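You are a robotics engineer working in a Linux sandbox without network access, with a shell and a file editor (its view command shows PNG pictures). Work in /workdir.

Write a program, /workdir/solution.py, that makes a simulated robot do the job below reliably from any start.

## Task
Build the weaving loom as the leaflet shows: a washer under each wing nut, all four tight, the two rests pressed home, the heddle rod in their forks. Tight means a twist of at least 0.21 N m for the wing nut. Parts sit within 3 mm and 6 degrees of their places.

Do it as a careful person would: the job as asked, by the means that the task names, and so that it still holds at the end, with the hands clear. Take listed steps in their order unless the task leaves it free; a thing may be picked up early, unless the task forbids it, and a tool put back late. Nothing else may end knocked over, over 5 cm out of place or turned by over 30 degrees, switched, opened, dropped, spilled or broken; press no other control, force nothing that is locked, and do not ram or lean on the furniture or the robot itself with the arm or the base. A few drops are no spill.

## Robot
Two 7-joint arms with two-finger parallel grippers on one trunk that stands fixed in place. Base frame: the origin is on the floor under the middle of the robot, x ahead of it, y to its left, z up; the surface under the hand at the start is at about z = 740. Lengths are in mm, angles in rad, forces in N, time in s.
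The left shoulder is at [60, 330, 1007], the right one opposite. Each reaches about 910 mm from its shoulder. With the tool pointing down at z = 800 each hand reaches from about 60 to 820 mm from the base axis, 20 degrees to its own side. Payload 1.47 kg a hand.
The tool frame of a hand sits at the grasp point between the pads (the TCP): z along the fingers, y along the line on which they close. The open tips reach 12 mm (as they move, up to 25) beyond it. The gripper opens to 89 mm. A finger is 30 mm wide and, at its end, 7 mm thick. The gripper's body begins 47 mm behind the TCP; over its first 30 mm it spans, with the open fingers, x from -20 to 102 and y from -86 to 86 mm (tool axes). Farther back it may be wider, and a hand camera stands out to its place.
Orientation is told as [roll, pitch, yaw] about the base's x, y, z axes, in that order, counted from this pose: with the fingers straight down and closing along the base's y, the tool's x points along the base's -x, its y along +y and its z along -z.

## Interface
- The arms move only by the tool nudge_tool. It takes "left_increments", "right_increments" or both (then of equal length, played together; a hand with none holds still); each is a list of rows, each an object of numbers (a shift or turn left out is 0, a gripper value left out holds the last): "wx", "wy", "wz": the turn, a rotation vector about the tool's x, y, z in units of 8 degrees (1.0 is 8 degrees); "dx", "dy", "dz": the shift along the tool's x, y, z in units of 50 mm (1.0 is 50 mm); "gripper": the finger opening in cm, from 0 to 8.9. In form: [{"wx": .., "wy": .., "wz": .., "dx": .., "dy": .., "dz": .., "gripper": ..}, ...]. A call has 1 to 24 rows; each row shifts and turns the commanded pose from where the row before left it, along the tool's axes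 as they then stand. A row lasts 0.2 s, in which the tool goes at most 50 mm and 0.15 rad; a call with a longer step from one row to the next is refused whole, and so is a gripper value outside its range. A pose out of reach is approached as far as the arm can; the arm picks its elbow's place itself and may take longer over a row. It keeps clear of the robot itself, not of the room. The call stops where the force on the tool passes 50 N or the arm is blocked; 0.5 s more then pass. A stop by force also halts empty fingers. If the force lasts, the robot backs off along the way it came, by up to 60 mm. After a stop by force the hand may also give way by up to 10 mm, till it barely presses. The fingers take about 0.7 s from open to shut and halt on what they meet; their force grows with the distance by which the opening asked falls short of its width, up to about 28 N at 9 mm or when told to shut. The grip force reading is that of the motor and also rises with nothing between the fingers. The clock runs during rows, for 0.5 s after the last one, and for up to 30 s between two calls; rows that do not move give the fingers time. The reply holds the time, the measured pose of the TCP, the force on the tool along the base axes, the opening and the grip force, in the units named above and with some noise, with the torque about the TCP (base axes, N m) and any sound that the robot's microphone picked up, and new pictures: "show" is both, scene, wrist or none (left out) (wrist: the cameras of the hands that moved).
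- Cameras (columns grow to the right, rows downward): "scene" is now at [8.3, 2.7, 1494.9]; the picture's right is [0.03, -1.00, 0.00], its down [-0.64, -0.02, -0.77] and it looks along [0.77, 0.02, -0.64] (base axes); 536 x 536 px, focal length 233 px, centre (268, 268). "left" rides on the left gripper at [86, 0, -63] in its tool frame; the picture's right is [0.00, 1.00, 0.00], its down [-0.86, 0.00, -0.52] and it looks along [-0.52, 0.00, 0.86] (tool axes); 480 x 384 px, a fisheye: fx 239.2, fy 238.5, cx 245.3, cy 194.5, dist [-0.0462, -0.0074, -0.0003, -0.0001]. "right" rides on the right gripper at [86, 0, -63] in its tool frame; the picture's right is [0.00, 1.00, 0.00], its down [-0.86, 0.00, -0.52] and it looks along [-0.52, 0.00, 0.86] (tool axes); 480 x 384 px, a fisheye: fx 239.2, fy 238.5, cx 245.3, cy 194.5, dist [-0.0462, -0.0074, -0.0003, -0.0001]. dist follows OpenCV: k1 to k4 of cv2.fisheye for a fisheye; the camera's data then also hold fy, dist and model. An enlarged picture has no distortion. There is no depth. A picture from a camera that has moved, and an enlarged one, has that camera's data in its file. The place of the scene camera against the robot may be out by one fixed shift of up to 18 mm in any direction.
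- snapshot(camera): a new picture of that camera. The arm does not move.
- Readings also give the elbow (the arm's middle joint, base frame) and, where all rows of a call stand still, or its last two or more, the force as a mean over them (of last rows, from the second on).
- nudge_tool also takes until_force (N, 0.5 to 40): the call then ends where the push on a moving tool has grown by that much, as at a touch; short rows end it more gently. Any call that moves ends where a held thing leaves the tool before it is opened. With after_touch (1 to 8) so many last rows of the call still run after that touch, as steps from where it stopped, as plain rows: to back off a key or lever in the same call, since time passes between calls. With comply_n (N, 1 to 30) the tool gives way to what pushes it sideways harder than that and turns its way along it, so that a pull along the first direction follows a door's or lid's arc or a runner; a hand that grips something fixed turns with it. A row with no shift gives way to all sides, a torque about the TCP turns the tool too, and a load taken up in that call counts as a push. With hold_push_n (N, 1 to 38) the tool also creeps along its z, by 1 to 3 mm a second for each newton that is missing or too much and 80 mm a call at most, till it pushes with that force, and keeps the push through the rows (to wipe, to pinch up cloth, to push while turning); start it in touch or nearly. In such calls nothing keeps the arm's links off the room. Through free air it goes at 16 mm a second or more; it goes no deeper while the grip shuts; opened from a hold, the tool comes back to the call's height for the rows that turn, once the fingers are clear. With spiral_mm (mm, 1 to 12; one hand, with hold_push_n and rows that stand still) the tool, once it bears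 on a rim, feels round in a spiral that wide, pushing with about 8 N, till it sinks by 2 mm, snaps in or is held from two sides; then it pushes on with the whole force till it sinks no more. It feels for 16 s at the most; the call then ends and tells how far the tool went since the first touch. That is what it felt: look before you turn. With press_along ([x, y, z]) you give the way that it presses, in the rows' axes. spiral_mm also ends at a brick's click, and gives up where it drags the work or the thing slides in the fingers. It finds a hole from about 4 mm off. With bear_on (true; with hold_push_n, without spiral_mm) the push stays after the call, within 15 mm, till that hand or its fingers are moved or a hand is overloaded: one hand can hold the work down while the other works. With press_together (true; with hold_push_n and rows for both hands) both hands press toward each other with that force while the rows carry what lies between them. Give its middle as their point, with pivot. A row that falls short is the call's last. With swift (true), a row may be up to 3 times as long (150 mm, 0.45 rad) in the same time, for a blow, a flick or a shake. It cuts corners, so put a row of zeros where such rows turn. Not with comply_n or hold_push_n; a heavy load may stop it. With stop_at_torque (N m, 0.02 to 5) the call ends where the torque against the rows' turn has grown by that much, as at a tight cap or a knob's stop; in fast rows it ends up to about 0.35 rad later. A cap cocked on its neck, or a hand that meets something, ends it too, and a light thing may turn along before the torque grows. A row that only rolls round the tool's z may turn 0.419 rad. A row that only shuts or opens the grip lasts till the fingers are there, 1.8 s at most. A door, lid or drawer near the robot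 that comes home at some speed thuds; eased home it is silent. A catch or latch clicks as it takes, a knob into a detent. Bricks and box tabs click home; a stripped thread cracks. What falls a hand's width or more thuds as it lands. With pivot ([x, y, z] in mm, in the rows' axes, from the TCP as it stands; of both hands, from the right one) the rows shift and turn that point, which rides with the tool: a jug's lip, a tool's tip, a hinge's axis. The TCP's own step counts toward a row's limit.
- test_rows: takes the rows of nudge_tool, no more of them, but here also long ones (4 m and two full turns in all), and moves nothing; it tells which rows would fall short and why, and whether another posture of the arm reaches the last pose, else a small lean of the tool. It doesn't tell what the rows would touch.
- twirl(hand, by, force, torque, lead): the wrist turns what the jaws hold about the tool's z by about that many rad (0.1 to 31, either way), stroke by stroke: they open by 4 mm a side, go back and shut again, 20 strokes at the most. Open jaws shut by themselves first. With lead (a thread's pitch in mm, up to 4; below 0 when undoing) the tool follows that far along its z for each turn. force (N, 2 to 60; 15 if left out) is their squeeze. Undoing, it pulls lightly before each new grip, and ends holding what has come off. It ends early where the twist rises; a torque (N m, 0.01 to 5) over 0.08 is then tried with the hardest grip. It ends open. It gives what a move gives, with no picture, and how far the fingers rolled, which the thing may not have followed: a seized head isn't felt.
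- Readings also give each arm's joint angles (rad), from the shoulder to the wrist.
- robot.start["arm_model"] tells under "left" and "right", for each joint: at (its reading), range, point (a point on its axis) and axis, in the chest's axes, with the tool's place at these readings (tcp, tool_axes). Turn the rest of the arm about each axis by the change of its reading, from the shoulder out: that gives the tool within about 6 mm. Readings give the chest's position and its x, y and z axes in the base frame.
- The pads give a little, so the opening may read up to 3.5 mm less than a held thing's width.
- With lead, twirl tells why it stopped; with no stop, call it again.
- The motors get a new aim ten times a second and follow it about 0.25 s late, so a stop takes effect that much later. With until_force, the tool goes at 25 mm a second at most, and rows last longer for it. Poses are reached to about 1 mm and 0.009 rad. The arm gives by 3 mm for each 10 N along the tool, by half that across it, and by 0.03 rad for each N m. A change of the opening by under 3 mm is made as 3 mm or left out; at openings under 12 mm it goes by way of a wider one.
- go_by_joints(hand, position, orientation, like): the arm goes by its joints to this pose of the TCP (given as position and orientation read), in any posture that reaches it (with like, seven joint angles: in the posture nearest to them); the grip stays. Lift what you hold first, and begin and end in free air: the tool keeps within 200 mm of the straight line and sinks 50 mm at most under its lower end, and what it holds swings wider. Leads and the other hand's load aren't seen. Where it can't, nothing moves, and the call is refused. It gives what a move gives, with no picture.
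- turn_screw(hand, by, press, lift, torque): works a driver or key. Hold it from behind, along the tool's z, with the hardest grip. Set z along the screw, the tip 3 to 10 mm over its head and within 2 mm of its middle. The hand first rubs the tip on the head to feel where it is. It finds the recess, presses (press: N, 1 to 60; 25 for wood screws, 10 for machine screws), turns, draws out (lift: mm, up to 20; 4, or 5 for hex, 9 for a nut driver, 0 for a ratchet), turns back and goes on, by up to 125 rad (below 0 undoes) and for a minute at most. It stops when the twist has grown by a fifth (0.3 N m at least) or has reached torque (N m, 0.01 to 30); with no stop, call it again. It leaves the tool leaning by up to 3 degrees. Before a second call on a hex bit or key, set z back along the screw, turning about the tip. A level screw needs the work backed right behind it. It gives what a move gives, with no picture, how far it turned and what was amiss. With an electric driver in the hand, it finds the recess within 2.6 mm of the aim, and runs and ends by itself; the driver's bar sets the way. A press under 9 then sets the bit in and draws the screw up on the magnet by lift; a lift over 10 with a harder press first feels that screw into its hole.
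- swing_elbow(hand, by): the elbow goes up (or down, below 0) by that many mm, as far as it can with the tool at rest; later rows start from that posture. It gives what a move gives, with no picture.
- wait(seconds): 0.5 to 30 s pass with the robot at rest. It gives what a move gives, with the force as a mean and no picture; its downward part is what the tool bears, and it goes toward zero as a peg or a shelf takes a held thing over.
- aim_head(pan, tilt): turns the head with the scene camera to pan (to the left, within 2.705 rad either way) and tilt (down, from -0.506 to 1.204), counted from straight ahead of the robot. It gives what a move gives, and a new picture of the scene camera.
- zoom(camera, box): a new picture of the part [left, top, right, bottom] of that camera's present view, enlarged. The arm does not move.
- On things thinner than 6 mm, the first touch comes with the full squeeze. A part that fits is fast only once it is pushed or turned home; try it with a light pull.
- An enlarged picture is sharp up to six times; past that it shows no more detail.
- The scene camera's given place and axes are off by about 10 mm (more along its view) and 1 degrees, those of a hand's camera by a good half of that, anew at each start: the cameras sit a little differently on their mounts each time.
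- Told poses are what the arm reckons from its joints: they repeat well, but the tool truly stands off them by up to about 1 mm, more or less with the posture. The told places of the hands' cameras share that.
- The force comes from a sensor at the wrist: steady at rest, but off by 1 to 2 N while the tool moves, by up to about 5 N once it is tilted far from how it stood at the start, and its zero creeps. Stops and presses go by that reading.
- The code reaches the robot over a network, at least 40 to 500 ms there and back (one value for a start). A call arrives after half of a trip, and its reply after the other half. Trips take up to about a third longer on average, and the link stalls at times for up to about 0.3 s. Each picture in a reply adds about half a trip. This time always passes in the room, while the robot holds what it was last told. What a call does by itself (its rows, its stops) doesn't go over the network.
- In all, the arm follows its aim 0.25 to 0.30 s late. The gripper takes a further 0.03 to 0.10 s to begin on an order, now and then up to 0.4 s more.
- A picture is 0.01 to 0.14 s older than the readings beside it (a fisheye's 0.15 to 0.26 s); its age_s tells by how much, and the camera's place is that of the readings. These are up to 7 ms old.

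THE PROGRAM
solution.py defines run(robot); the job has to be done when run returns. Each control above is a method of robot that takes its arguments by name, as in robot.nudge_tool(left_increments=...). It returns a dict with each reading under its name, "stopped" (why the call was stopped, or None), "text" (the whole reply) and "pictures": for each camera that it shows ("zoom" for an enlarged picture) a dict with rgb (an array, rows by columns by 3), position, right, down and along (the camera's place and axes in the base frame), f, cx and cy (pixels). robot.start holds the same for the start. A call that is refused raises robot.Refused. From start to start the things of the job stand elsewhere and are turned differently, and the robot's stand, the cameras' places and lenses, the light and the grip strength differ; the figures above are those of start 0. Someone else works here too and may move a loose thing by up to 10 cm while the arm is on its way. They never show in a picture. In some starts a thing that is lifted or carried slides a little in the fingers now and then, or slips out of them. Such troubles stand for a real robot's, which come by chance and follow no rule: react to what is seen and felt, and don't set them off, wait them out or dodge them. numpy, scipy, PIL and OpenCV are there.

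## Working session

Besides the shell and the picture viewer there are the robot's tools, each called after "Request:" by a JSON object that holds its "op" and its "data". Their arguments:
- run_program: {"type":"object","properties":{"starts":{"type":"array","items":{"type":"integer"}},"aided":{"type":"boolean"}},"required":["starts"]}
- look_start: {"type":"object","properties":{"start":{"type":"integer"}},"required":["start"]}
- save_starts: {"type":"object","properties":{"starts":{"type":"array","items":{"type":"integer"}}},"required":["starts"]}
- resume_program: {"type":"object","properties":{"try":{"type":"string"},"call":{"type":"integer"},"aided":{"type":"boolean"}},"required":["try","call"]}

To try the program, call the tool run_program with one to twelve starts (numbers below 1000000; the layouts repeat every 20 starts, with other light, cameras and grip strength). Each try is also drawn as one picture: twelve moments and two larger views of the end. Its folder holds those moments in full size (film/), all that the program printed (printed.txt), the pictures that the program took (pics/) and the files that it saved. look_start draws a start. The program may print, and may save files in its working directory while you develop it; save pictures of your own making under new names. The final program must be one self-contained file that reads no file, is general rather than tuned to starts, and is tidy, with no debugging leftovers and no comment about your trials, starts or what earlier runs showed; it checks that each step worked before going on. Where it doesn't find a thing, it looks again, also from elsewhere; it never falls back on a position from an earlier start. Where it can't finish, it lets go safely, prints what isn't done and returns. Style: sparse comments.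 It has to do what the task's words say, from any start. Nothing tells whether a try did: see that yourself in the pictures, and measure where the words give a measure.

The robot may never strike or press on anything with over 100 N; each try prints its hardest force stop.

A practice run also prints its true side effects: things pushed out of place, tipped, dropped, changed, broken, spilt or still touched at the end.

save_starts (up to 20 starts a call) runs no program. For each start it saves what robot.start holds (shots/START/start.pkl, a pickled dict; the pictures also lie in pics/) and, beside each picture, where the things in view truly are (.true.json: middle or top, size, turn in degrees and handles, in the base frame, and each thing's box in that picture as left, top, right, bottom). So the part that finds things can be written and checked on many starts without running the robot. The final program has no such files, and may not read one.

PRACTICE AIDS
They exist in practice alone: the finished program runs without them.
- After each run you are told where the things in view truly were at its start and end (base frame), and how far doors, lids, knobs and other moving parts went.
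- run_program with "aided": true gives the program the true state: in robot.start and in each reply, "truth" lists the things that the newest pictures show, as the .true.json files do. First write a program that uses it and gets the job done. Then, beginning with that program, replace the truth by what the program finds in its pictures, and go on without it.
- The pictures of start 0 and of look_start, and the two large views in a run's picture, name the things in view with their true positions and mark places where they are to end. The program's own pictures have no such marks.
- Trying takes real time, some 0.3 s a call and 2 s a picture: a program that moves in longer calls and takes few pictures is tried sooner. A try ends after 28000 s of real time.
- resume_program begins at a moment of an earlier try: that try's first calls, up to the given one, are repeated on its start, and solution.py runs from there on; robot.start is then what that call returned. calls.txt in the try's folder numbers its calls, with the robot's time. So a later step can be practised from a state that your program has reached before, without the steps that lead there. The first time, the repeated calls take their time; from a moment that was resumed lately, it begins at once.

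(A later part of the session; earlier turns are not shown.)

```bash
cd /workdir; cat hand.py
```

```text
from bench import *

DOWN = np.diag([-1.0, 1.0, -1.0])
LIKED = np.array([0.3, 0.4, 0.0, 1.3, 0.0, 0.9, 0.0])
SEEDS = [LIKED, LIKED + [0, 0, 0, 0.8, 1.5, 0, -2.2], LIKED + [0, 0, 0, 0.8, -1.5, 0, 2.2]]
SWING_Z = BOARD_Z + 90


def pointing(yaw, pitch=0.0):
    """Tool axes: at yaw 0 the camera is on the far side; pitch leans the hand back from its camera."""
    return rz(yaw + np.pi) @ DOWN @ turn([0, pitch, 0])


def lifted(T, height):
    return shifted(T, height * UP)


class Arm:
    def __init__(self, model, chest):
        self.at, self.range = np.array(model['at']), np.array(model['range'])
        self.point, self.axis = np.array(model['point']) + chest, unit(model['axis'])
        self.tool = frame(Rot.from_matrix(np.transpose(model['tool_axes'])).as_matrix(), np.add(model['tcp'], chest))
        self.shoulder = self.point[0]
        self.wrist = apply(inv(self.tool), self.point[5])
        self.span = 648.9
        self.solved = {}

    def forward(self, q):
        T, points, axes = np.eye(4), [], []
        for R, p, a in zip(turn(self.axis * (q - self.at)[:, None]), self.point, self.axis):
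            points.append(T[:3, :3] @ p + T[:3, 3]), axes.append(T[:3, :3] @ a)
            T = T @ frame(R, p - R @ p)
        return T @ self.tool, np.array(points), np.array(axes)

    def balls(self, q):
        """Centres and radii of balls that hold the forearm and the wrist."""
        T, points, axes = self.forward(q)
        wrist, hinge, z = points[5], axes[5], T[:3, 2]
        back = axes[4] * np.sign(axes[4] @ (points[3] - wrist))
        top = T[:3, 3] + z * self.wrist[2]
        centres = [wrist - 15 * hinge, wrist + 55 * hinge, wrist + 90 * back + 45 * hinge, wrist + 180 * back + 15 * hinge,
                   wrist + 260 * back, top, top + 60 * z, top + 120 * z]
        return np.array(centres), np.array([48, 48, 55, 55, 55, 48, 45, 45.0])

    def slack(self, T):
        """How much farther the arm could stretch at this pose."""
        z = T[..., :3, 2]
        d = T[..., :3, 3] + z * self.wrist[2] - self.shoulder
        along = (d * z).sum(-1)
        return self.span - np.hypot(along, np.sqrt((d * d).sum(-1) - along ** 2) - np.hypot(*self.wrist[:2]))

    def solve(self, goal, q, liked=None, rounds=50):
        q = np.array(q, float)
        for i in range(rounds):
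            T, points, axes = self.forward(q)
            e = np.r_[(goal[:3, 3] - T[:3, 3]) / 300, Rot.from_matrix(goal[:3, :3] @ T[:3, :3].T).as_rotvec()]
            settling = liked is not None and i < rounds // 2
            if not settling and np.linalg.norm(e) < 1e-3:
                return q
            J = np.vstack([np.cross(axes, T[:3, 3] - points).T / 300, axes.T])
            back = J.T @ np.linalg.inv(J @ J.T + 5e-4 * np.eye(6))
            d = back @ e
            if settling:
                d += 0.3 * (np.eye(7) - back @ J) @ (liked - q)
            q = np.clip(q + d / max(1, np.abs(d).max() / 0.4), self.range[:, 0] + 0.05, self.range[:, 1] - 0.05)
        return None

    def ease(self, q):
        """Above 0 where the joints have room, and the wrist and elbow stay clear of the table and the trunk."""
        elbow, wrist = self.forward(q)[1][[3, 5]]
        return min(250 * (np.minimum(q - self.range[:, 0], self.range[:, 1] - q).min() - 0.22), wrist[2] - TABLE_Z - 100,
                   elbow[2] - TABLE_Z - 250, np.hypot(*wrist[:2]) - 260, wrist[0] - 150)

    def posture(self, goal, ease=0):
        """Joint angles near the pose with at least that ease, or None."""
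        key = (ease, *np.r_[goal[:3, 3] / 20, goal[:3, 0] * 12, goal[:3, 2] * 12].round())
        if self.slack(goal) < 5:
            return None
        if key not in self.solved:
            found = (self.solve(goal, seed, LIKED) for seed in SEEDS)
            self.solved[key] = next((q for q in found if q is not None and self.ease(q) > ease), None)
        return self.solved[key]


class Hand:
    def __init__(self, robot, state, name):
        self.robot, self.state, self.name = robot, state, name
        self.side = 1 if name == 'left' else -1
        self.arm = Arm(state['arm_model'][name], state['chest position'])
        self.lens = View(state['pictures'][name])
        self.mount = inv(self.pose) @ self.lens.told
        self.fix, self.cast = np.eye(4), np.zeros(2)
        self.aim, self.rested = self.pose, True
        self.load, self.grasp = None, None

    def reading(self, what):
        return np.array(self.state[f'{self.name}_{what}'], float)

    @property
    def pose(self):
        return frame(Rot.from_euler('xyz', self.reading('orientation')).as_matrix() @ DOWN, self.reading('position'))

    @property
    def opening(self):
        return float(self.reading('gripper_width'))

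    @property
    def joints(self):
        return self.reading('joint angles')

    @property
    def winding(self):
        """The last joint's angle, counted so that it falls as a screw is tightened."""
        return -self.joints[6] * np.sign(self.arm.axis[6] @ self.arm.tool[:3, 2])

    def call(self, control, **args):
        """Tells why the move ended early, if it did."""
        try:
            reply = getattr(self.robot, control)(**args)
        except self.robot.Refused as refusal:
            self.aim = self.pose
            raise Refusal(str(refusal))
        self.state.update(reply)
        off = inv(self.aim) @ self.pose
        give = np.linalg.norm(self.reading('wrist_force'))
        if reply['stopped'] or np.linalg.norm(off[:3, 3]) > 2.5 + 0.4 * give or angle_of(off[:3, :3]) > 0.025 + 0.002 * give:
            self.aim = self.pose
        self.rested = False
        if self.load:
            self.load.T = self.pose @ self.grasp
            if 'left the tool' in (reply['stopped'] or ''):
                name, self.load = self.load.kind.name, None
                raise Lost(f'a {name} has slipped out of the hand')
        return reply['stopped'] or ('the arm leant on something' if 'leant on' in reply['text'] else None)

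    def way(self, start, goal, step):
        """Poses along a straight line, turning evenly."""
        spin = Rot.from_matrix(goal[:3, :3] @ start[:3, :3].T).as_rotvec()
        shift = goal[:3, 3] - start[:3, 3]
        n = int(np.ceil(max(np.linalg.norm(shift) / step, np.linalg.norm(spin) / 0.14, 1e-3)))
        return [frame(turn(spin * s) @ start[:3, :3], start[:3, 3] + shift * s) for s in np.arange(1, n + 1) / n]

    def follow(self, poses, pause=0, openings=None, **how):
        """Plays the poses, then that many still rows, with openings by row; tells why the hand stopped, if it did."""
        poses = poses + poses[-1:] * pause
        for first in range(0, len(poses), 24):
            rows = []
            for i, T in enumerate(poses[first:first + 24], first):
                d = inv(self.aim) @ T
                values = np.r_[d[:3, 3] / 50, Rot.from_matrix(d[:3, :3]).as_rotvec() / np.radians(8)].round(6)
                rows.append({k: float(v) for k, v in zip(('dx', 'dy', 'dz', 'wx', 'wy', 'wz'), values) if v})
                if i in (openings or {}):
                    rows[-1]['gripper'] = float(np.clip(openings[i], 0, 89)) / 10
                rows[-1] = rows[-1] or {'dz': 0.0}
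                self.aim = T
            stopped = self.call('nudge_tool', **{f'{self.name}_increments': rows}, **how)
            if stopped:
                return stopped
        self.rested = pause > 1
        return None

    def move(self, *goals, step=40.0, **how):
        poses = [self.aim]
        for goal in goals:
            poses += self.way(poses[-1], goal, step)
        return self.follow(poses[1:], **how)

    def shift(self, by, **how):
        return self.move(shifted(self.aim, by), **how)

    def rolled(self, angle, step=0.41):
        """The poses of a turn about the tool's own axis."""
        n = int(np.ceil(abs(angle) / step + 1e-6))
        return [self.aim @ frame(rz(angle * s)) for s in np.arange(1, n + 1) / n]

    def wound(self, angle, step=0.41):
        return self.rolled(self.winding - angle, step)

    def settle(self, goal, within=0.35, lever=30.0):
        """Works off what the joints leave short of the pose."""
        for _ in range(4):
            off = goal[:3, :3] @ self.pose[:3, :3].T
            miss = goal[:3, 3] - self.pose[:3, 3]
            if max(np.linalg.norm(miss[:2]), abs(miss[2]) / 2, lever * angle_of(off)) < within:
                break
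            self.move(frame(off @ self.aim[:3, :3], self.aim[:3, 3] + miss), pause=1)

    def grip(self, opening):
        stopped = self.follow([self.aim], openings={0: opening})
        self.rested = True
        return stopped

    def rest(self):
        if not self.rested:
            self.follow([self.aim])
            self.rested = True

    def above(self, T, height):
        """The pose so much higher, drawn in as far as the arm's reach asks."""
        T = lifted(T, height)
        while self.arm.slack(T) < 6:
            T = shifted(T, 2 * unit((self.arm.shoulder - T[:3, 3]) * [1, 1, 0.2]))
        return T

    def outline(self):
        """The corners of the hand and its load, in tool axes."""
        corners = [box(*b) for b in hand_boxes(self.opening)]
        return np.vstack(corners + ([apply(self.grasp, self.load.kind.shape.V)] if self.load else []))

    def route(self, a, b, wall, depth=3):
        """Postures by which the joints go from a to b in nearly straight legs, high enough and short of the wall."""
        outline, path, low, far = self.outline(), [], [], []
        for q in np.linspace(a, b, 13):
            T, (centres, radii) = self.arm.forward(q)[0], self.arm.balls(q)
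            swept = apply(T, outline)
            path.append(T)
            low.append(SWING_Z - min(swept[:, 2].min(), (centres[:, 2] - radii).min()))
            far.append(max(swept[:, 0].max(), (centres[:, 0] + radii).max()) - wall + 15)
        line = np.array(path)[:, :3, 3] - path[0][:3, 3]
        stray = np.linalg.norm(line - np.linspace(0, line[-1], 13), axis=1).max()
        if depth == 0 or (stray < 140 and max(low) < max(low[0], low[-1], 10) + 8 and max(far) < max(far[0], far[-1], -2) + 2
                          and line[:, 2].min() > min(line[-1, 2], 0) - 30):
            return [b]
        middle = self.arm.solve(self.above(shifted(path[6], -max(max(far) + 10, 0) * X), max(max(low), 0)), (a + b) / 2)
        middle = (a + b) / 2 if middle is None else middle
        return self.route(a, middle, wall, depth - 1) + self.route(middle, b, wall, depth - 1)

    def swing(self, posture, wall):
        for q in self.route(self.joints, posture, wall):
            self.aim = T = self.arm.forward(q)[0]
            stopped = self.call('go_by_joints', hand=self.name, position=T[:3, 3].tolist(), like=q.tolist(),
                                orientation=Rot.from_matrix(T[:3, :3] @ DOWN).as_euler('xyz').tolist())
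            self.aim = self.pose
            self.insist(stopped)

    def travel(self, goal, wall=np.inf, opening=None):
        """Goes up, over by the joints, and down to the pose, keeping on this side of the wall."""
        like = next((q for q in (self.arm.posture(goal, ease) for ease in (0, -40)) if q is not None), None)
        if like is None:
            raise Trouble(f'the {self.name} hand cannot reach {goal[:3, 3].round()}')
        off = inv(self.aim) @ goal
        if np.linalg.norm(off[:3, 3]) > 50 or angle_of(off[:3, :3]) > 0.35 or np.abs(like - self.joints).max() > 0.5:
            start, end = (self.above(T, max(SWING_Z - apply(T, self.outline())[:, 2].min(), 0)) for T in (self.aim, goal))
            if start[2, 3] > self.aim[2, 3] + 5:
                self.insist(self.move(start, step=30))
            exact = self.arm.solve(end, like)
            like = like if exact is None else exact
            try:
                self.swing(like, wall)
            except Refusal:
                self.insist(self.move(self.above(self.aim, 60)))
                self.swing(self.arm.posture(frame(pointing(0), [450, 300 * self.side, 960])), wall)
                self.swing(like, wall)
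        self.insist(self.move(goal, step=30, pause=2, openings=None if opening is None else {0: opening}))

    def insist(self, stopped):
        if stopped:
            raise Trouble(f'the {self.name} hand was stopped: {stopped}')

    def view(self, picture):
        view = View(picture, self.fix, self.cast)
        view.tool = view.told @ inv(self.mount)
        body = [box(*b) for b in hand_boxes(self.opening)[[0, 2, 7, 10]]]
        view.hidden_by = [(Shape(finger_parts(self.opening) + body), view.tool)]
        view.margin = 0.3 if self.opening < 5 else 1.5
        return view

    def zoom(self, left, top, right, bottom):
        self.rest()
        reply = self.robot.zoom(camera=self.name, box=[int(left), int(top), int(right), int(bottom)])
        return self.view(reply['pictures']['zoom'])

    def look(self, points, margin=8.0):
        """An enlarged picture that holds these points with a margin in mm."""
        self.rest()
        self.lens.T = self.pose @ self.mount @ self.fix
        points = np.reshape(points, (-1, 3))
        uv = self.lens.project(points)
        half = np.clip(np.ptp(uv, axis=0).max() / 2 + margin * self.lens.scale(points.mean(0)), 36, 150)
        centre = np.clip((uv.min(0) + uv.max(0)) / 2, half, self.lens.size - half)
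        return self.zoom(*(centre - half), *(centre + half))

    def eye_pose(self, target, yaw, height):
        """The upright pose that has the camera so high over the target."""
        R = pointing(yaw)
        return frame(R, target + height * UP - R @ self.mount[:3, 3])

    def study_fingers(self):
        """Finds how the camera sits on its mount from the outlines of the fingers."""
        self.travel(frame(pointing(-self.side * 1.9, 0.85), [370, 400 * self.side, 890]))
        self.fingers = []
        for opening, area in ((89, (120, 134, 370, 384)), (50, (150, 194, 340, 384)), (20, (160, 200, 330, 370))):
            self.grip(opening)
            view = self.zoom(*area)
            view.hidden_by = []
            self.fingers.append((view, finger_shape(self.opening)))
        tries = []
        for x, y in ((0, 0), (6, 0), (-6, 0), (0, 7), (0, -7)):
            tries.append(self.fit_mount(frame(p=[x, y, 0]), 9))
            if tries[-1][-1] > 0.9:
                break
        self.fix = self.fit_mount(max(tries, key=lambda found: found[-1])[0], 1)[0]

    def fit_mount(self, fix, reach, stands=(), board=np.eye(4)):
        """The camera's mount and the board's pose that best suit the fingers and these sets of views."""
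        def place(x):
            to_told = inv(nudged(fix, x))
            items = [(v, shape, v.T @ to_told @ inv(self.mount)) for v, shape in self.fingers]
            for k, views in enumerate(stands):
                error = nudged(views[0].tool, x[9 + 6 * k:]) @ inv(views[0].tool)
                seen = to_told @ inv(views[0].told) @ error @ nudged(board, np.r_[x[6:8], 0, 0, 0, x[8]])
                items += [(v, shape, v.T @ seen) for v in views for shape in (BOARD, FIXTURES)]
            return items

        x, met = fit(place, [8, 8, 8, 1, 1, 1, 8, 8, 2] + [0.5, 0.5, 0.7, 0.12, 0.12, 0.12] * len(stands), reach, rounds=7)
        return nudged(fix, x), nudged(board, np.r_[x[6:8], 0, 0, 0, x[8]]), met
```

```bash
cd /workdir; cat work.py
```

```text
from plan import *


def righted(thing):
    """Its pose once it has rocked onto its foot."""
    rim = frame(p=thing.points[thing.points[:, 2].argmin()])
    rock = turn(unit(np.cross(thing.T[:3, 2], UP)) * np.arccos(min(thing.T[2, 2], 1)))
    return rim @ frame(rock) @ inv(rim) @ thing.T


class Worker:
    """Finds, takes and puts down things with either hand."""

    def __init__(self, robot):
        self.robot, self.state = robot, dict(robot.start)
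        self.hands = [Hand(robot, self.state, name) for name in ('left', 'right')]
        self.busy = list(self.hands)
        self.bench = self.planner = self.carry = None
        self.surveys = 0

    def park(self, hand):
        hand.travel(frame(pointing(0, 0.1), [380, 520 * hand.side, 980]), self.bench.wall)

    def go(self, hand, goal, **how):
        for other in self.busy:
            if other is not hand:
                self.park(other)
        self.busy = [hand]
        hand.travel(goal, self.bench.wall, **how)

    def prepare(self):
        try:
            self.bench = Bench([View(picture) for picture in self.state['pictures'].values()])
        except Trouble:
            views = []
            for hand in self.hands:
                hand.travel(frame(pointing(0, 0.2), [480, 280 * hand.side, 1080]))
                views.append(hand.view(self.robot.snapshot(camera=hand.name)['pictures'][hand.name]))
            self.bench = Bench(views)
        self.planner = Planner(self.bench, self.hands)
        for hand in self.hands:
            hand.study_fingers()
        self.busy, views = [], []
        for hand in self.hands:
            middle = apply(self.bench.board, [-70, 330 * hand.side, 0])
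            self.go(hand, hand.above(hand.eye_pose(middle, 2.2 * hand.side, 200), 0), opening=89)
            side = [hand.look(middle + [x, 0, 0], 130) for x in (-40, 160)]
            tiles = self.overview(hand, 0)
            board = refine(side + tiles, BOARD, self.bench.board, [20, 20, 0, 0, 0, 3], 25, step=12)[0]
            hand.fix, self.bench.holders.T, _ = hand.fit_mount(hand.fix, 5, [side, tiles], board)
            hand.cast = self.bench.cast(tiles)
            for view in tiles:
                view.T, view.cast = view.told @ hand.fix, hand.cast
            views += tiles
        self.take_stock(views)

    def overview(self, hand, variant):
        """Enlarged pictures of the hand's half of the table; each variant is taken from another place."""
        x, y, yaw = ((-130, 250, 0), (-180, 150, 0.7), (-150, 330, -0.7))[variant % 3]
        place = apply(self.bench.board, [x, y * hand.side, 310])
        self.go(hand, hand.above(frame(pointing(yaw * hand.side, 0.2), place), 0), opening=89)
        return [hand.look(apply(self.bench.board, [x, y * hand.side, 0]), 125) for x in (-290, -70, 110) for y in (110, 330, 520)]

    def survey(self):
        self.surveys += 1
        self.take_stock([view for hand in self.hands for view in self.overview(hand, self.surveys)])

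    def take_stock(self, views):
        bench = self.bench
        bench.things = [t for t in bench.things if t.built]
        for kind in (rail, beam, rod, nut, rest, washer):
            bench.search(views, kind, kind.count - len(bench.all(kind)), bench.board[:2, 3] - [420, 560], (600, 1110))

    def pictures_of(self, hand, thing):
        if thing.kind.radius < 60:
            return [hand.look(thing.points, 9)]
        along = thing.kind.points[:, 0]
        return [hand.look(thing.points[s * along > 20], 8) for s in (1, -1)]

    def inspect(self, hand, thing):
        """Measures where a loose thing lies from where the hand is."""
        bench, views = self.bench, self.pictures_of(hand, thing)
        if thing.kind in LYING:
            found, sure = bench.best_pose(views, thing.kind, thing.middle, [thing], guess=thing.T)
            T, good = found.T, sure > (0.25 if same_turn(found.T[:3, :3], thing.T[:3, :3], 0.15) else 0.4)
        else:
            flat = [0, 0, 0] if thing.kind is washer else [3, 3, 3] if thing.kind is not rod else [0, 0, 3]
            trial = Thing(thing.kind, bench.fit(views, thing, [5, 5, 1.5] + flat, 6 if thing.kind.radius > 60 else 3.5)[0])
            trial.T, met = bench.fit(views, trial, [2, 2, 0.7] + flat, 1.5, skip=[thing], tinted=0.6)
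            trial.T = levelled(trial)
            bench.set_down(trial, views[0], 4, [thing])
            T, met = bench.fit(views, trial, [2, 2, 0.7, 0.2, 0.2, flat[2]], 1.5, skip=[thing], tinted=0.6)
            good = met > 0.55
        if not good:
            raise Lost(f'a {thing.kind.name} is not where it was')
        thing.T, thing.studied = T, True

    def study(self, thing):
        """Looks closely, from two sides, at a small thing and those of its kind next to it."""
        bench, kind = self.bench, thing.kind
        group = [t for t in bench.all(kind, built=False) if not t.studied and np.linalg.norm(t.middle - thing.middle) < 2 * kind.radius]
        points = np.vstack([t.points for t in group])
        stands = [(hand, hand.eye_pose(points.mean(0) + 25 * rz(yaw) @ X, yaw, 160)) for hand in self.hands for yaw in (0.0, -0.7, 0.7)]
        hand, stand = max(stands, key=lambda s: min(s[0].arm.slack(s[1]), 60) + 20 * (s[0] in self.busy) - 20 * abs(s[1][1, 0]))
        self.go(hand, hand.above(stand, 0), opening=89)
        views = [hand.look(points, 0.6 * kind.radius)]
        aside = max((hand.aim @ frame(p=70 * s * Y) for s in (1, -1)), key=hand.arm.slack)
        hand.insist(hand.move(hand.above(aside, 0), pause=2))
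        views.append(hand.look(points, 0.6 * kind.radius))
        bench.things = [t for t in bench.things if t not in group]
        found = bench.search(views, kind, len(group), points.min(0)[:2] - 15, np.ptp(points, axis=0)[:2] + 30)
        for t in found:
            better, sure = bench.best_pose(views, kind, t.middle, [t], guess=t.T)
            t.T, t.studied = better.T, sure > 0.25
        if sum(t.studied for t in found) < len(group):
            raise Lost(f'a {kind.name} is not where it was')

    def regard(self, hand):
        """Measures how the load sits in the hand."""
        thing, views = hand.load, self.pictures_of(hand, hand.load)
        thing.T = views[0].tool @ hand.grasp
        T, met = self.bench.held_pose(views, thing, hand.opening < 5)
        if met < 0.55:
            raise Lost(f'the {thing.kind.name} is not to be seen in the hand')
        thing.T, hand.grasp = T, inv(views[0].tool) @ T

    def lower(self, hand, goal, beyond=0.0, force=3.5):
        """Goes down to the pose, slowly at last, and stops at a touch; tells how far above the pose it ends."""
        end = shifted(hand.aim, goal[:3, 3] - hand.pose[:3, 3])
        slow = lifted(end, min(4, hand.aim[2, 3] - end[2, 3]))
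        hand.follow(hand.way(hand.aim, slow, 10) + hand.way(slow, lifted(end, -beyond), 1), until_force=force)
        return hand.pose[2, 3] - goal[2, 3]

    def ease_in(self, hand, goal, short, force):
        """Lowers the load to the pose, feeling around where it bears on a rim; tells whether it ends less than so short."""
        ways = np.array([X, -X, 0 * X, Y, -Y, 0 * Y]) @ heading(hand.aim[:3, 0]).T
        for width in (0, 1.5, 2.5):
            if width:
                pressed = lifted(hand.aim, -1.0)
                hand.follow([shifted(pressed, width * way) for way in ways for _ in range(2)], until_force=15)
            if self.lower(hand, goal, 0.5, force) < short:
                return True
        return False

    def line_up(self, hand, goal, height, within=0.35, **how):
        """Goes to that height straight above the pose, exactly."""
        over = lifted(goal, height)
        hand.insist(hand.move(over, pause=1, **how))
        hand.settle(over, within, hand.load.kind.radius if hand.load else 30)

    def rise(self, hand, height):
        goal = hand.above(hand.aim, height)
        for _ in range(2):
            first = lifted(hand.aim, min(10, height))
            stopped = hand.follow(hand.way(hand.aim, first, 4) + hand.way(first, goal, 20), pause=2)
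            if not stopped:
                break
        hand.insist(stopped)

    def approach(self, carry):
        """Looks at the thing from above its grip; gives the same carry for where it truly lies, if there is one."""
        hand, thing = carry.hand, carry.thing
        self.go(hand, hand.above(carry.tool, 70 if thing.kind.radius > 60 else 42), opening=carry.opening)
        self.inspect(hand, thing)
        exact = self.planner.carries(thing, thing.T, either_way(carry.goal), [carry.grip], [hand], carry.cost + 3)
        if exact and angle_of(exact.tool[:3, :3].T @ carry.tool[:3, :3]) < 0.4 and np.linalg.norm((exact.tool - carry.tool)[:3, 3]) < 60:
            return exact
        self.planner.failed.append((hand, carry.tool))
        return None

    def clasp(self, carry):
        """Goes down around the thing and grips it; tells whether that worked."""
        hand, grip = carry.hand, carry.grip
        self.line_up(hand, carry.tool, 35, openings={0: carry.opening})
        tips = apply(carry.tool, grip.lows)
        grounded = (tips[:, 2] - self.bench.ground(tips, 1.5)).min() < 0.8
        for other in self.bench.near(carry.thing.middle, carry.thing.kind.radius + 5):
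            other.studied &= other.gap(carry.thing.points).min() > 4
        if self.lower(hand, carry.tool, 2.0 * grounded) < 2.5:
            if not hand.grip(max(grip.width - 9, 0)) and max(grip.width - 4, 1.5) < hand.opening < grip.width + 2:
                self.carry = carry
                hand.load, hand.grasp = carry.thing, inv(hand.pose) @ carry.tool @ carry.grasp
                hand.grasp[1, 3] = carry.grasp[1, 3]
                return True
            hand.grip(carry.opening)
        self.planner.failed.append((hand, carry.tool))
        self.rise(hand, 45)
        return False

    def let_go(self, hand, opening, height=50):
        hand.load = None
        hand.grip(opening)
        self.rise(hand, height)

    def put(self, carry, within=0.8):
        """Sets the load down at the carry's goal and sees how it lies."""
        hand, thing = carry.hand, carry.thing
        planned = carry.goal @ inv(carry.grasp)
        self.go(hand, hand.above(planned, 35))
        self.regard(hand)
        tool = carry.goal @ inv(hand.grasp)
        if thing.kind in LYING:
            held, within = planned @ hand.grasp, 3
            tool = shifted(planned, (self.planner.laid(thing.kind, held[:3, :3], apply(carry.goal, thing.kind.middle)) - held)[:3, 3])
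        self.line_up(hand, tool, 8, within, step=10, until_force=5)
        if self.lower(hand, tool, 0.7 if thing.kind is nut else 2.0) > 6:
            raise Trouble(f'something is in the way of the {thing.kind.name}')
        self.let_go(hand, carry.release)
        if thing.kind is nut and thing.T[2, 2] > 0.6:
            thing.T = righted(thing)
        try:
            self.inspect(hand, thing)
        except Lost:
            if thing.kind not in LYING:
                raise
            thing.studied = False

    def put_back(self, hand):
        """Sets the load down where it was taken, or failing that where it is."""
        try:
            if hand.pose[2, 3] > self.carry.tool[2, 3] + 3:
                self.go(hand, hand.above(self.carry.tool, 45))
                hand.insist(hand.move(lifted(self.carry.tool, 30)))
        except Trouble as trouble:
            print(trouble)
        if hand.load:
            P = hand.load.points
            self.lower(hand, lifted(hand.pose, -(P[:, 2] - self.bench.ground(P)).min()), 2.0)
            self.let_go(hand, self.carry.opening)

    def put_aside(self, thing):
        self.put(self.fetch(thing.kind, self.planner.resting_goals(thing), suits=lambda t: t is thing))

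    def make_room(self, things):
        """Pushes one of the things, none of which can be gripped, into the open, or moves what hems them in."""
        stroke = self.planner.push(things)
        for kind in () if stroke and stroke[0] < -2.5 else LYING:
            near = self.loose(kind, lambda t: t not in things and min(t.gap(thing.middle)[0] for thing in things) < 90)
            carry = self.planner.cheapest(near, self.planner.resting_goals, GRIPS[kind])
            if carry:
                return self.put_aside(carry.thing)
        if stroke is None:
            raise Trouble(f'there is no way to take a {things[0].kind.name}')
        self.push(*stroke[1:])

    def push(self, thing, hand, start, end):
        self.go(hand, hand.above(start, 45), opening=0)
        self.line_up(hand, start, 40, 0.6)
        self.planner.failed.append((hand, start))
        if self.lower(hand, start) < 2:
            hand.shift((end - start)[:3, 3], step=4, until_force=10)
            thing.T = shifted(thing.T, 0.8 * (hand.pose - start)[:3, 3] * [1, 1, 0])
            hand.shift(0.1 * (start - end)[:3, 3])
        self.rise(hand, 45)
        for other in self.bench.near(thing.middle, 50):
            other.studied = False

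    def loose(self, kind, suits=lambda thing: True):
        """The loose things of a kind; those that may lie in any way have been looked at closely."""
        while kind in LYING and any(not t.studied for t in self.bench.all(kind, built=False)):
            self.study(next(t for t in self.bench.all(kind, built=False) if not t.studied))
        return [t for t in self.bench.all(kind, built=False) if suits(t)]

    def fetch(self, kind, goals, grips=None, suits=lambda thing: True):
        """Ends with a thing of the kind in a hand, in a grip that suits one of the (cost, pose) goals."""
        for _ in range(10):
            things = self.loose(kind, suits)
            if not things:
                raise Lost(f'a {kind.name} is missing')
            carry, final = self.planner.first_carry(things, goals, grips or GRIPS[kind])
            if carry is None:
                self.make_room(things)
                continue
            carry = self.approach(carry)
            if carry and self.clasp(carry):
                self.rise(carry.hand, 45)
                self.regard(carry.hand)
                if final:
                    return carry
                self.put(carry)
        raise Trouble(f'a {kind.name} could not be taken')
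```

```bash
cd /workdir; cat bench.py parts.py
```

```text
from see import *


def levelled(thing):
    """Its pose, with the axes that are nearly level made so."""
    R = thing.T[:3, :3]
    for k in (0, 1):
        if abs(R[2, k]) < 0.045:
            R = turn(np.cross(R[:, k], unit(R[:, k] * [1, 1, 0]))) @ R
    return frame(R, thing.middle - R @ thing.kind.middle)


def nearer_way(T, like):
    return min((T, T @ HALF), key=lambda option: angle_of(option[:3, :3].T @ like[:3, :3]))


class Bench:
    """The board and the things on the table, as they were last seen."""

    def __init__(self, views):
        P = grid(np.arange(250, 1000, 6.0), np.arange(-650, 800, 6.0), BOARD_Z)
        level = top_view(views, P, lambda view, P: np.clip(-5 * view.hues(view.project(P)).sum(-1) - 0.3, -1, 1))
        score, place, yaw = best_bar(level, P, 360, 880, np.radians(np.arange(-12, 13, 2)), rim=30)
        if score < 0.2:
            raise Trouble('the board is not in sight')
        self.holders = Thing(holders, frame(rz(yaw), place), built=True)
        self.things = [self.holders]

    @property
    def board(self):
        return self.holders.T

    @property
    def wall(self):
        """Where the things that stand behind the board begin."""
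        return self.board[0, 3] + 183

    def cast(self, views):
        """The board's hues in these views."""
        P = apply(self.board, grid(np.linspace(-160, 160, 30), np.linspace(-420, 420, 70), 0).reshape(-1, 3))
        hues = np.vstack([view.hues(view.project(P))[view.sees(P)] + view.cast for view in views])
        return np.median(hues[hues.sum(1) < np.percentile(hues.sum(1), 75)], 0)

    def all(self, kind, built=None):
        return [t for t in self.things if t.kind is kind and built in (None, t.built)]

    def near(self, point, distance, skip=()):
        return [t for t in self.things if t not in skip and t.gap(point)[0] < distance]

    def ground(self, P, margin=0.0):
        on_board = (np.abs(apply(inv(self.board), P)[..., :2]) < [180 + margin, 440 + margin]).all(-1)
        return np.where(on_board, BOARD_Z, TABLE_Z)

    def height_over_support(self, thing, skip):
        P = thing.points
        height = (P[:, 2] - self.ground(P, -0.8)).min()
        in_hole = np.linalg.norm((P[:, None] - apply(self.board, HOLDER_HOLES))[..., :2], axis=2).min(1) < 5.5
        for other in self.near(thing.middle, thing.kind.radius, [thing, *skip]):
            Q = P[~in_hole] if other is self.holders else P
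            if other.gap(Q).min() < 3:
                height = min([height] + [h for h in np.arange(-6, 3.1, 0.5) if other.gap(Q - h * UP).min() < -0.7][:1])
        return height

    def fit(self, views, thing, spread, reach, skip=(), axes=None, **how):
        """The thing's pose after a fit to the edges in these views, and the share of its edges that were met."""
        others = self.near(thing.middle, thing.kind.radius + 50, [thing, *skip])
        views = [v.behind(others) for v in views if v.inside(v.project(thing.points[::20])).any()]
        centred = frame(axes, thing.middle)

        def moved(x):
            return centred @ nudged(np.eye(4), x) @ inv(centred) @ thing.T

        x, met = fit(lambda x: [(v, thing.kind.shape, moved(x)) for v in views], spread, reach, **how)
        return moved(x), met

    def held_pose(self, views, thing, pinched):
        """The pose of a thing between the fingers, where it may have slid or turned, and how sure that is."""
        axes, long = views[0].tool[:3, :3], thing.kind.radius > 60
        spread = [0.7, 0.7, 0.5, 1, 1, 1] if pinched else [2, 1, 2] + ([2, 4, 2] if long else [10, 12, 10])
        far, step = (9, 4) if long else (2.5, 2 if pinched else 4)
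        starts = [(0, 0, 2, 0.6), (0, 0, 2, 0), (0, 0, 2 * far, 0.6), (0, 0, 2 * far, 0)]
        starts += [(x * far, z * far / 2, far, 0) for x, z in ((1, 0), (-1, 0), (0, 1), (0, -1))]
        best = thing.T, 0.0
        for x, z, reach, tinted in starts:
            trial = Thing(thing.kind, shifted(thing.T, axes @ [x, 0, z]))
            wide = np.array(spread) * (3 if reach > far else 1)
            trial.T = self.fit(views, trial, wide, reach, [thing], axes, step=step, rounds=8, tinted=tinted)[0]
            T, met = self.fit(views, trial, spread, 1.2, [thing], axes, tinted=0)
            best = (T, met) if met > best[1] + 0.05 else best
            if best[1] > 0.8:
                return best
        if thing.kind in (nut, rest) and not pinched:
            trial = self.best_pose(views, thing.kind, thing.middle, [thing], held=True)[0]
            T, met = self.fit(views, trial, spread, 1.2, [thing], axes, tinted=0)
            best = (nearer_way(T, thing.T), met) if met > best[1] + 0.05 else best
        return best

    def set_down(self, thing, view, limit, skip=()):
        """Slides the thing along the line of sight until it bears on what is under it."""
        sight = unit(thing.middle - view.T[:3, 3])
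        height = self.height_over_support(thing, skip)
        if abs(height) < limit and sight[2] < -0.4:
            thing.T = frame(p=-sight * height / sight[2]) @ thing.T
            return 0.0
        return height

    def best_pose(self, views, kind, middle, skip=(), slack=8.0, guess=None, held=False):
        """The small part of that kind near the point, in whichever way it lies, and how sure that is."""
        known = self.near(middle, 90, skip)

        def score(thing, spread, reach, **how):
            thing.T, met = self.fit(views, thing, spread, reach, skip, **how)
            return met * np.mean([agreement(view, thing, known) for view in views])

        found = []
        for view in views:
            for T in match(view, kind, middle, known, slack):
                thing = Thing(kind, T)
                if not held:
                    self.set_down(thing, view, kind.radius, skip)
                found.append(thing)
        found += [] if guess is None else [Thing(kind, guess)]
        found.sort(key=lambda thing: -score(thing, [3, 3, 3, 20, 20, 20], 0.09 * kind.radius, step=6, rounds=5))
        ranked = []
        for thing in found[:3]:
            sure = score(thing, [4, 4, 4, 10, 10, 10], 1.2)
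            if not held:
                thing.T = levelled(thing)
                off = self.set_down(thing, views[0], 5 if len(views) == 1 else 2, skip)
                sure *= 0.7 if off else 1
            ranked.append((thing, sure))
        return max(ranked, key=lambda f: f[1])

    def search(self, views, kind, count, corner, extent):
        """Looks in that stretch of the table for so many more things of the kind, and adds those that it finds."""
        cell = 3.0 if kind.radius > 60 else 1.5
        height = {rail: 17, beam: 14, rod: 11}.get(kind, 7)
        P = grid(*(np.arange(c, c + e, cell) for c, e in zip(corner, extent)), BOARD_Z + height)
        finder = self.find_bars if kind.radius > 60 else self.find_washers if kind is washer else self.find_small
        found = []
        for thing in finder(views, kind, P) if count else ():
            self.things.append(thing)
            found.append(thing)
            if len(found) == count:
                break
        return found

    def colour_map(self, views, kind, P):
        return top_view(views, P, lambda view, P: evidence(view, kind, P, self.things))

    def find_bars(self, views, kind, P):
        level = self.colour_map(views, kind, P)
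        length = 170 if kind is rod else kind.size[0]
        for _ in range(5):
            score, place, yaw = best_bar(level, P, length, kind.size[1], np.radians(np.arange(0, 180, 4)))
            if score < 0.35:
                return
            thing = Thing(kind, frame(rz(yaw), [*place[:2], self.ground(place) - kind.shape.V[:, 2].min()]))
            thing.T, _ = self.fit(views, thing, [8, 8, 1, 0.5, 0.5, 5], 8, step=8)
            thing.T, met = self.fit(views, thing, [4, 4, 3, 3, 3, 2], 3, step=8)
            if met > 0.4:
                self.set_down(thing, self.views_of(views, thing.middle)[0], 6)
                yield thing
            level[thing.gap(P * [1, 1, 0] + thing.middle * UP).reshape(level.shape) < 6] = 0

    def views_of(self, views, point):
        """The best view of the point, and one from elsewhere if that is nearly as good."""
        def worth(view):
            rim = np.abs(2 * view.project(point) / view.size - 1).max() + 70 * view.scale(point) / view.size[0]
            return view.sees(point[None])[0] * view.scale(point) * min(1, 2 - rim) ** 4 * unit(view.T[:3, 3] - point)[2]

        best, *others = sorted(views, key=worth, reverse=True)
        return [best] + [v for v in others if worth(v) > 0.3 * worth(best) and np.linalg.norm(v.T[:3, 3] - best.T[:3, 3]) > 40][:1]

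    def find_small(self, views, kind, P):
        level = self.colour_map(views, kind, P).clip(0)
        disc = cv2.getStructuringElement(cv2.MORPH_ELLIPSE, (int(1.05 * kind.radius) | 1,) * 2).astype(np.float32)
        doubtful = []
        for _ in range(kind.count + 4):
            share = cv2.filter2D(level, -1, disc / disc.sum())
            if share.max() < 0.1:
                break
            place = P[np.unravel_index(share.argmax(), share.shape)]
            best = self.views_of(views, place)
            view = best[0]
            thing, sure = self.best_pose(best, kind, place, slack=0.4 * kind.radius)
            if sure > 0.35:
                level[covered(view, [(kind.shape, thing.T)], view.project(P), int(4 * view.scale(place)))] = 0
                yield thing
            else:
                level[np.linalg.norm(P - place, axis=-1) < 0.8 * kind.radius] = 0
                doubtful.append((sure, thing))
        for sure, thing in sorted(doubtful, key=lambda f: -f[0]):
            if sure > 0.1:
                yield thing

    def find_washers(self, views, kind, P):
        peaks = []
        for view in views:
            corners = view.on_plane(box((0, view.size[0]), (0, view.size[1]), (0,))[:, :2], P[0, 0, 2])
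            low, high = np.maximum(corners.min(0), P[0, 0]), np.minimum(corners.max(0), P[-1, -1])
            if (high - low)[:2].min() > 30:
                Q = grid(np.arange(low[0], high[0], 0.8), np.arange(low[1], high[1], 0.8), P[0, 0, 2])
                score = ring_map(view, Q)
                tops = (score == cv2.dilate(score, np.ones((15, 15), np.uint8))) & (score > 0.6)
                peaks += [(s, p, view) for s, p in zip(score[tops], Q[tops])]
        for _, place, view in sorted(peaks, key=lambda f: -f[0])[:30]:
            thing = Thing(kind, frame(self.board[:3, :3], place))
            self.set_down(thing, view, 20)
            if all(np.linalg.norm((t.middle - thing.middle)[:2]) > 9 for t in self.all(washer)):
                thing.T, met = self.fit([view], thing, [3, 3, 0.3, 0, 0, 0], 2, step=2)
                if met > 0.6:
                    yield thing
from geom import *

TABLE_Z, BOARD_Z = 740.0, 749.0
QUARTER, HALF = frame(rz(np.pi / 2)), frame(rz(np.pi))


def tip_depth(opening):
    """How far the finger tips reach beyond the TCP."""
    return np.sqrt(55 ** 2 - (opening / 2 - 8.94) ** 2) - 29.6


def finger_parts(opening):
    def plate(half, end, radius, y0, y1):
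        arc = np.linspace(0, np.pi / 2, 5)
        edge = [(s * (half - radius + radius * np.cos(t)), radius * (np.sin(t) - 1) - end) for s in (-1, 1) for t in arc]
        return np.array([[x, y, z] for x, z in edge + [(-half, -38.4), (half, -38.4)] for y in (y0, y1)])

    one = [plate(15.92, 0, 3.84, 2.05, 6.94), plate(14.47, 1.37, 2.26, 0, 2.05), plate(7.83, 7.93, 5.84, 6.94, 13.96)]
    return [(p + [0, opening / 2, tip_depth(opening)]) * [1, s, 1] for p in one for s in (1, -1)]


def finger_shape(opening):
    return Shape(finger_parts(opening), tint=dark, only=lambda P, outline: outline & (P[:, 2] > tip_depth(opening) - 32))


def hand_boxes(opening):
    """Boxes (x, y and z ranges, tool axes) that hold the hand."""
    half, tip = opening / 2, tip_depth(opening)
    boxes = [((-21, 38), (-48, 48), (-75, -47)), ((-38, 38), (-48, 48), (-150, -75)),
             ((-20, 20), (-46 - 0.45 * opening, 46 + 0.45 * opening), (-80, -42)),
             ((70, 104), (-17, 17), (-88, -47)), ((20, 86), (-8, 8), (-110, -62))]
    for s in (1, -1):
        for x, y, z in ((16, (half, half + 7), (tip - 39, tip)), (8, (half + 7, half + 14), (tip - 39, tip - 8)),
                        (16, (half, half + 24), (-50, tip - 38))):
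            boxes.append(((-x, x), tuple(sorted(s * np.array(y))), z))
    return np.array(boxes, float)


BOARD = Shape([box((-180, 180), (-440, 440), (-9, 0))], tint=lambda c: -warm(c))
STRIP_Y = -245.0
HOLDER_HOLES = np.array([(x + s, -385.0, 14) for x in (-105, 5) for s in (-12, 12)])
FIXTURES = Shape([box((x - 26, x + 26), (-399, -371), (0, 14)) for x in (-105, 5)]
                 + [box((-145, 85), (STRIP_Y - 4.75, STRIP_Y + 4.75), (0, 8))],
                 [(ring(3.6, z, x, y), UP) for x, y, z in HOLDER_HOLES], warm)

STUD_X, HOLE_X, PEG_X = 118.0, 92.0, 12.0
RAIL_H, BEAM_H, STUD_TOP, WASHER_H = 20.0, 16.0, 48.0, 1.6
ALONG_X = frame(turn([0, np.pi / 2, 0]))
WING = np.array([(5.2, 0.9), (12.1, 5.2), (15.9, 12.2), (14.5, 17.4), (9.9, 16.9), (5.0, 7.5)])
PRONG = np.array([(5.5, 22), (20, 22), (20, 38), (10, 38), (5.5, 33)])
NUT_TIP = 12.2

STUD = Shape([lathe([(3, RAIL_H - STUD_TOP), (3, -1), (2, 0)], n=20)], only=lambda P, outline: outline)
RAIL = Shape([box((-140, 140), (-16, 16), (0, RAIL_H))] + [STUD.V + [x, 0, STUD_TOP] for x in (-STUD_X, STUD_X)],
             [(ring(3.1, RAIL_H - 0.9, x), UP) for x in (-PEG_X, PEG_X)], warm)
BEAM = Shape([box((-110, 110), (-15, 15), (0, BEAM_H)), box((-55, 55), (-5.5, 5.5), (BEAM_H, 24))],
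             [(ring(3.5, BEAM_H, x), UP) for x in (-HOLE_X, HOLE_X)], warm,
             lambda P, outline: (P[:, 2] < BEAM_H + 0.1) & ((np.abs(P[:, 0]) > 60) | (np.abs(P[:, 1]) > 10)))
WASHER = Shape([lathe([(9.03, 0), (9.03, WASHER_H)], n=24)], [(ring(3.33, WASHER_H, n=24), UP)])
NUT = Shape([lathe([(7.2, 0), (6.05, 8)], n=28), prism(WING, 1.25), prism(WING * [-1, 1], 1.25)],
            [(ring(4.2, 0, n=24), -UP)], tint=warm)
REST = Shape([box((-20, 20), (-8, 8), (0, 23)), prism(PRONG, 8), prism(PRONG * [-1, 1], 8)]
             + [lathe([(2.2, -12), (2.9, -11), (2.9, 0)], x, n=16) for x in (-PEG_X, PEG_X)], tint=warm,
             only=lambda P, outline: outline | (np.abs(P[:, 2] - 22.5) > 0.6) | (np.abs(P[:, 0]) < 5.5))
ROD = Shape([apply(ALONG_X, lathe([(r - 0.8, -h), (r, 0.8 - h), (r, h - 0.8), (r - 0.8, h)], n=24))
             for r, h in ((11, 82), (5, 107))], tint=warm)


def ramp(x, low, high):
    return np.clip((x - low) / (high - low), 0, 1)


def brass(h):
    return ramp(h[..., 1] - h[..., 0], 0.2, 0.42)


def light_wood(h):
    return ramp(h.sum(-1), 0.45, 0.65) * ramp(h[..., 1] - h[..., 0], 0, 0.06) * (1 - brass(h))


def dark_wood(h):
    return ramp(h[..., 0], 0.21, 0.32) * ramp(h[..., 0] - h[..., 1], -0.07, -0.01)


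class Kind:
    def __init__(self, name, shape, colour, count, spacing):
        self.name, self.shape, self.colour, self.count = name, shape, colour, count
        self.points = shape.surface(spacing)
        self.size = np.ptp(shape.V, axis=0)
        self.middle = shape.V.min(0) + self.size / 2
        self.radius = np.linalg.norm(shape.V - self.middle, axis=1).max()


rail = Kind('rail', RAIL, light_wood, 2, 4.5)
beam = Kind('beam', BEAM, dark_wood, 2, 4.5)
rod = Kind('heddle rod', ROD, dark_wood, 1, 4.0)
washer = Kind('washer', WASHER, None, 4, 2.5)
nut = Kind('wing nut', NUT, brass, 4, 2.0)
rest = Kind('rest', REST, light_wood, 2, 3.0)
holders = Kind('holders', FIXTURES, light_wood, 1, 3.0)


class Thing:
    def __init__(self, kind, T, built=False):
        self.kind, self.T, self.built = kind, T, built
        self.studied, self.fast = False, False
        self.slot = self.offset = None

    @property
    def middle(self):
        return apply(self.T, self.kind.middle)

    @property
    def points(self):
        return apply(self.T, self.kind.points)

    def gap(self, P):
        return self.kind.shape.gap(apply(inv(self.T), np.reshape(P, (-1, 3))))
```

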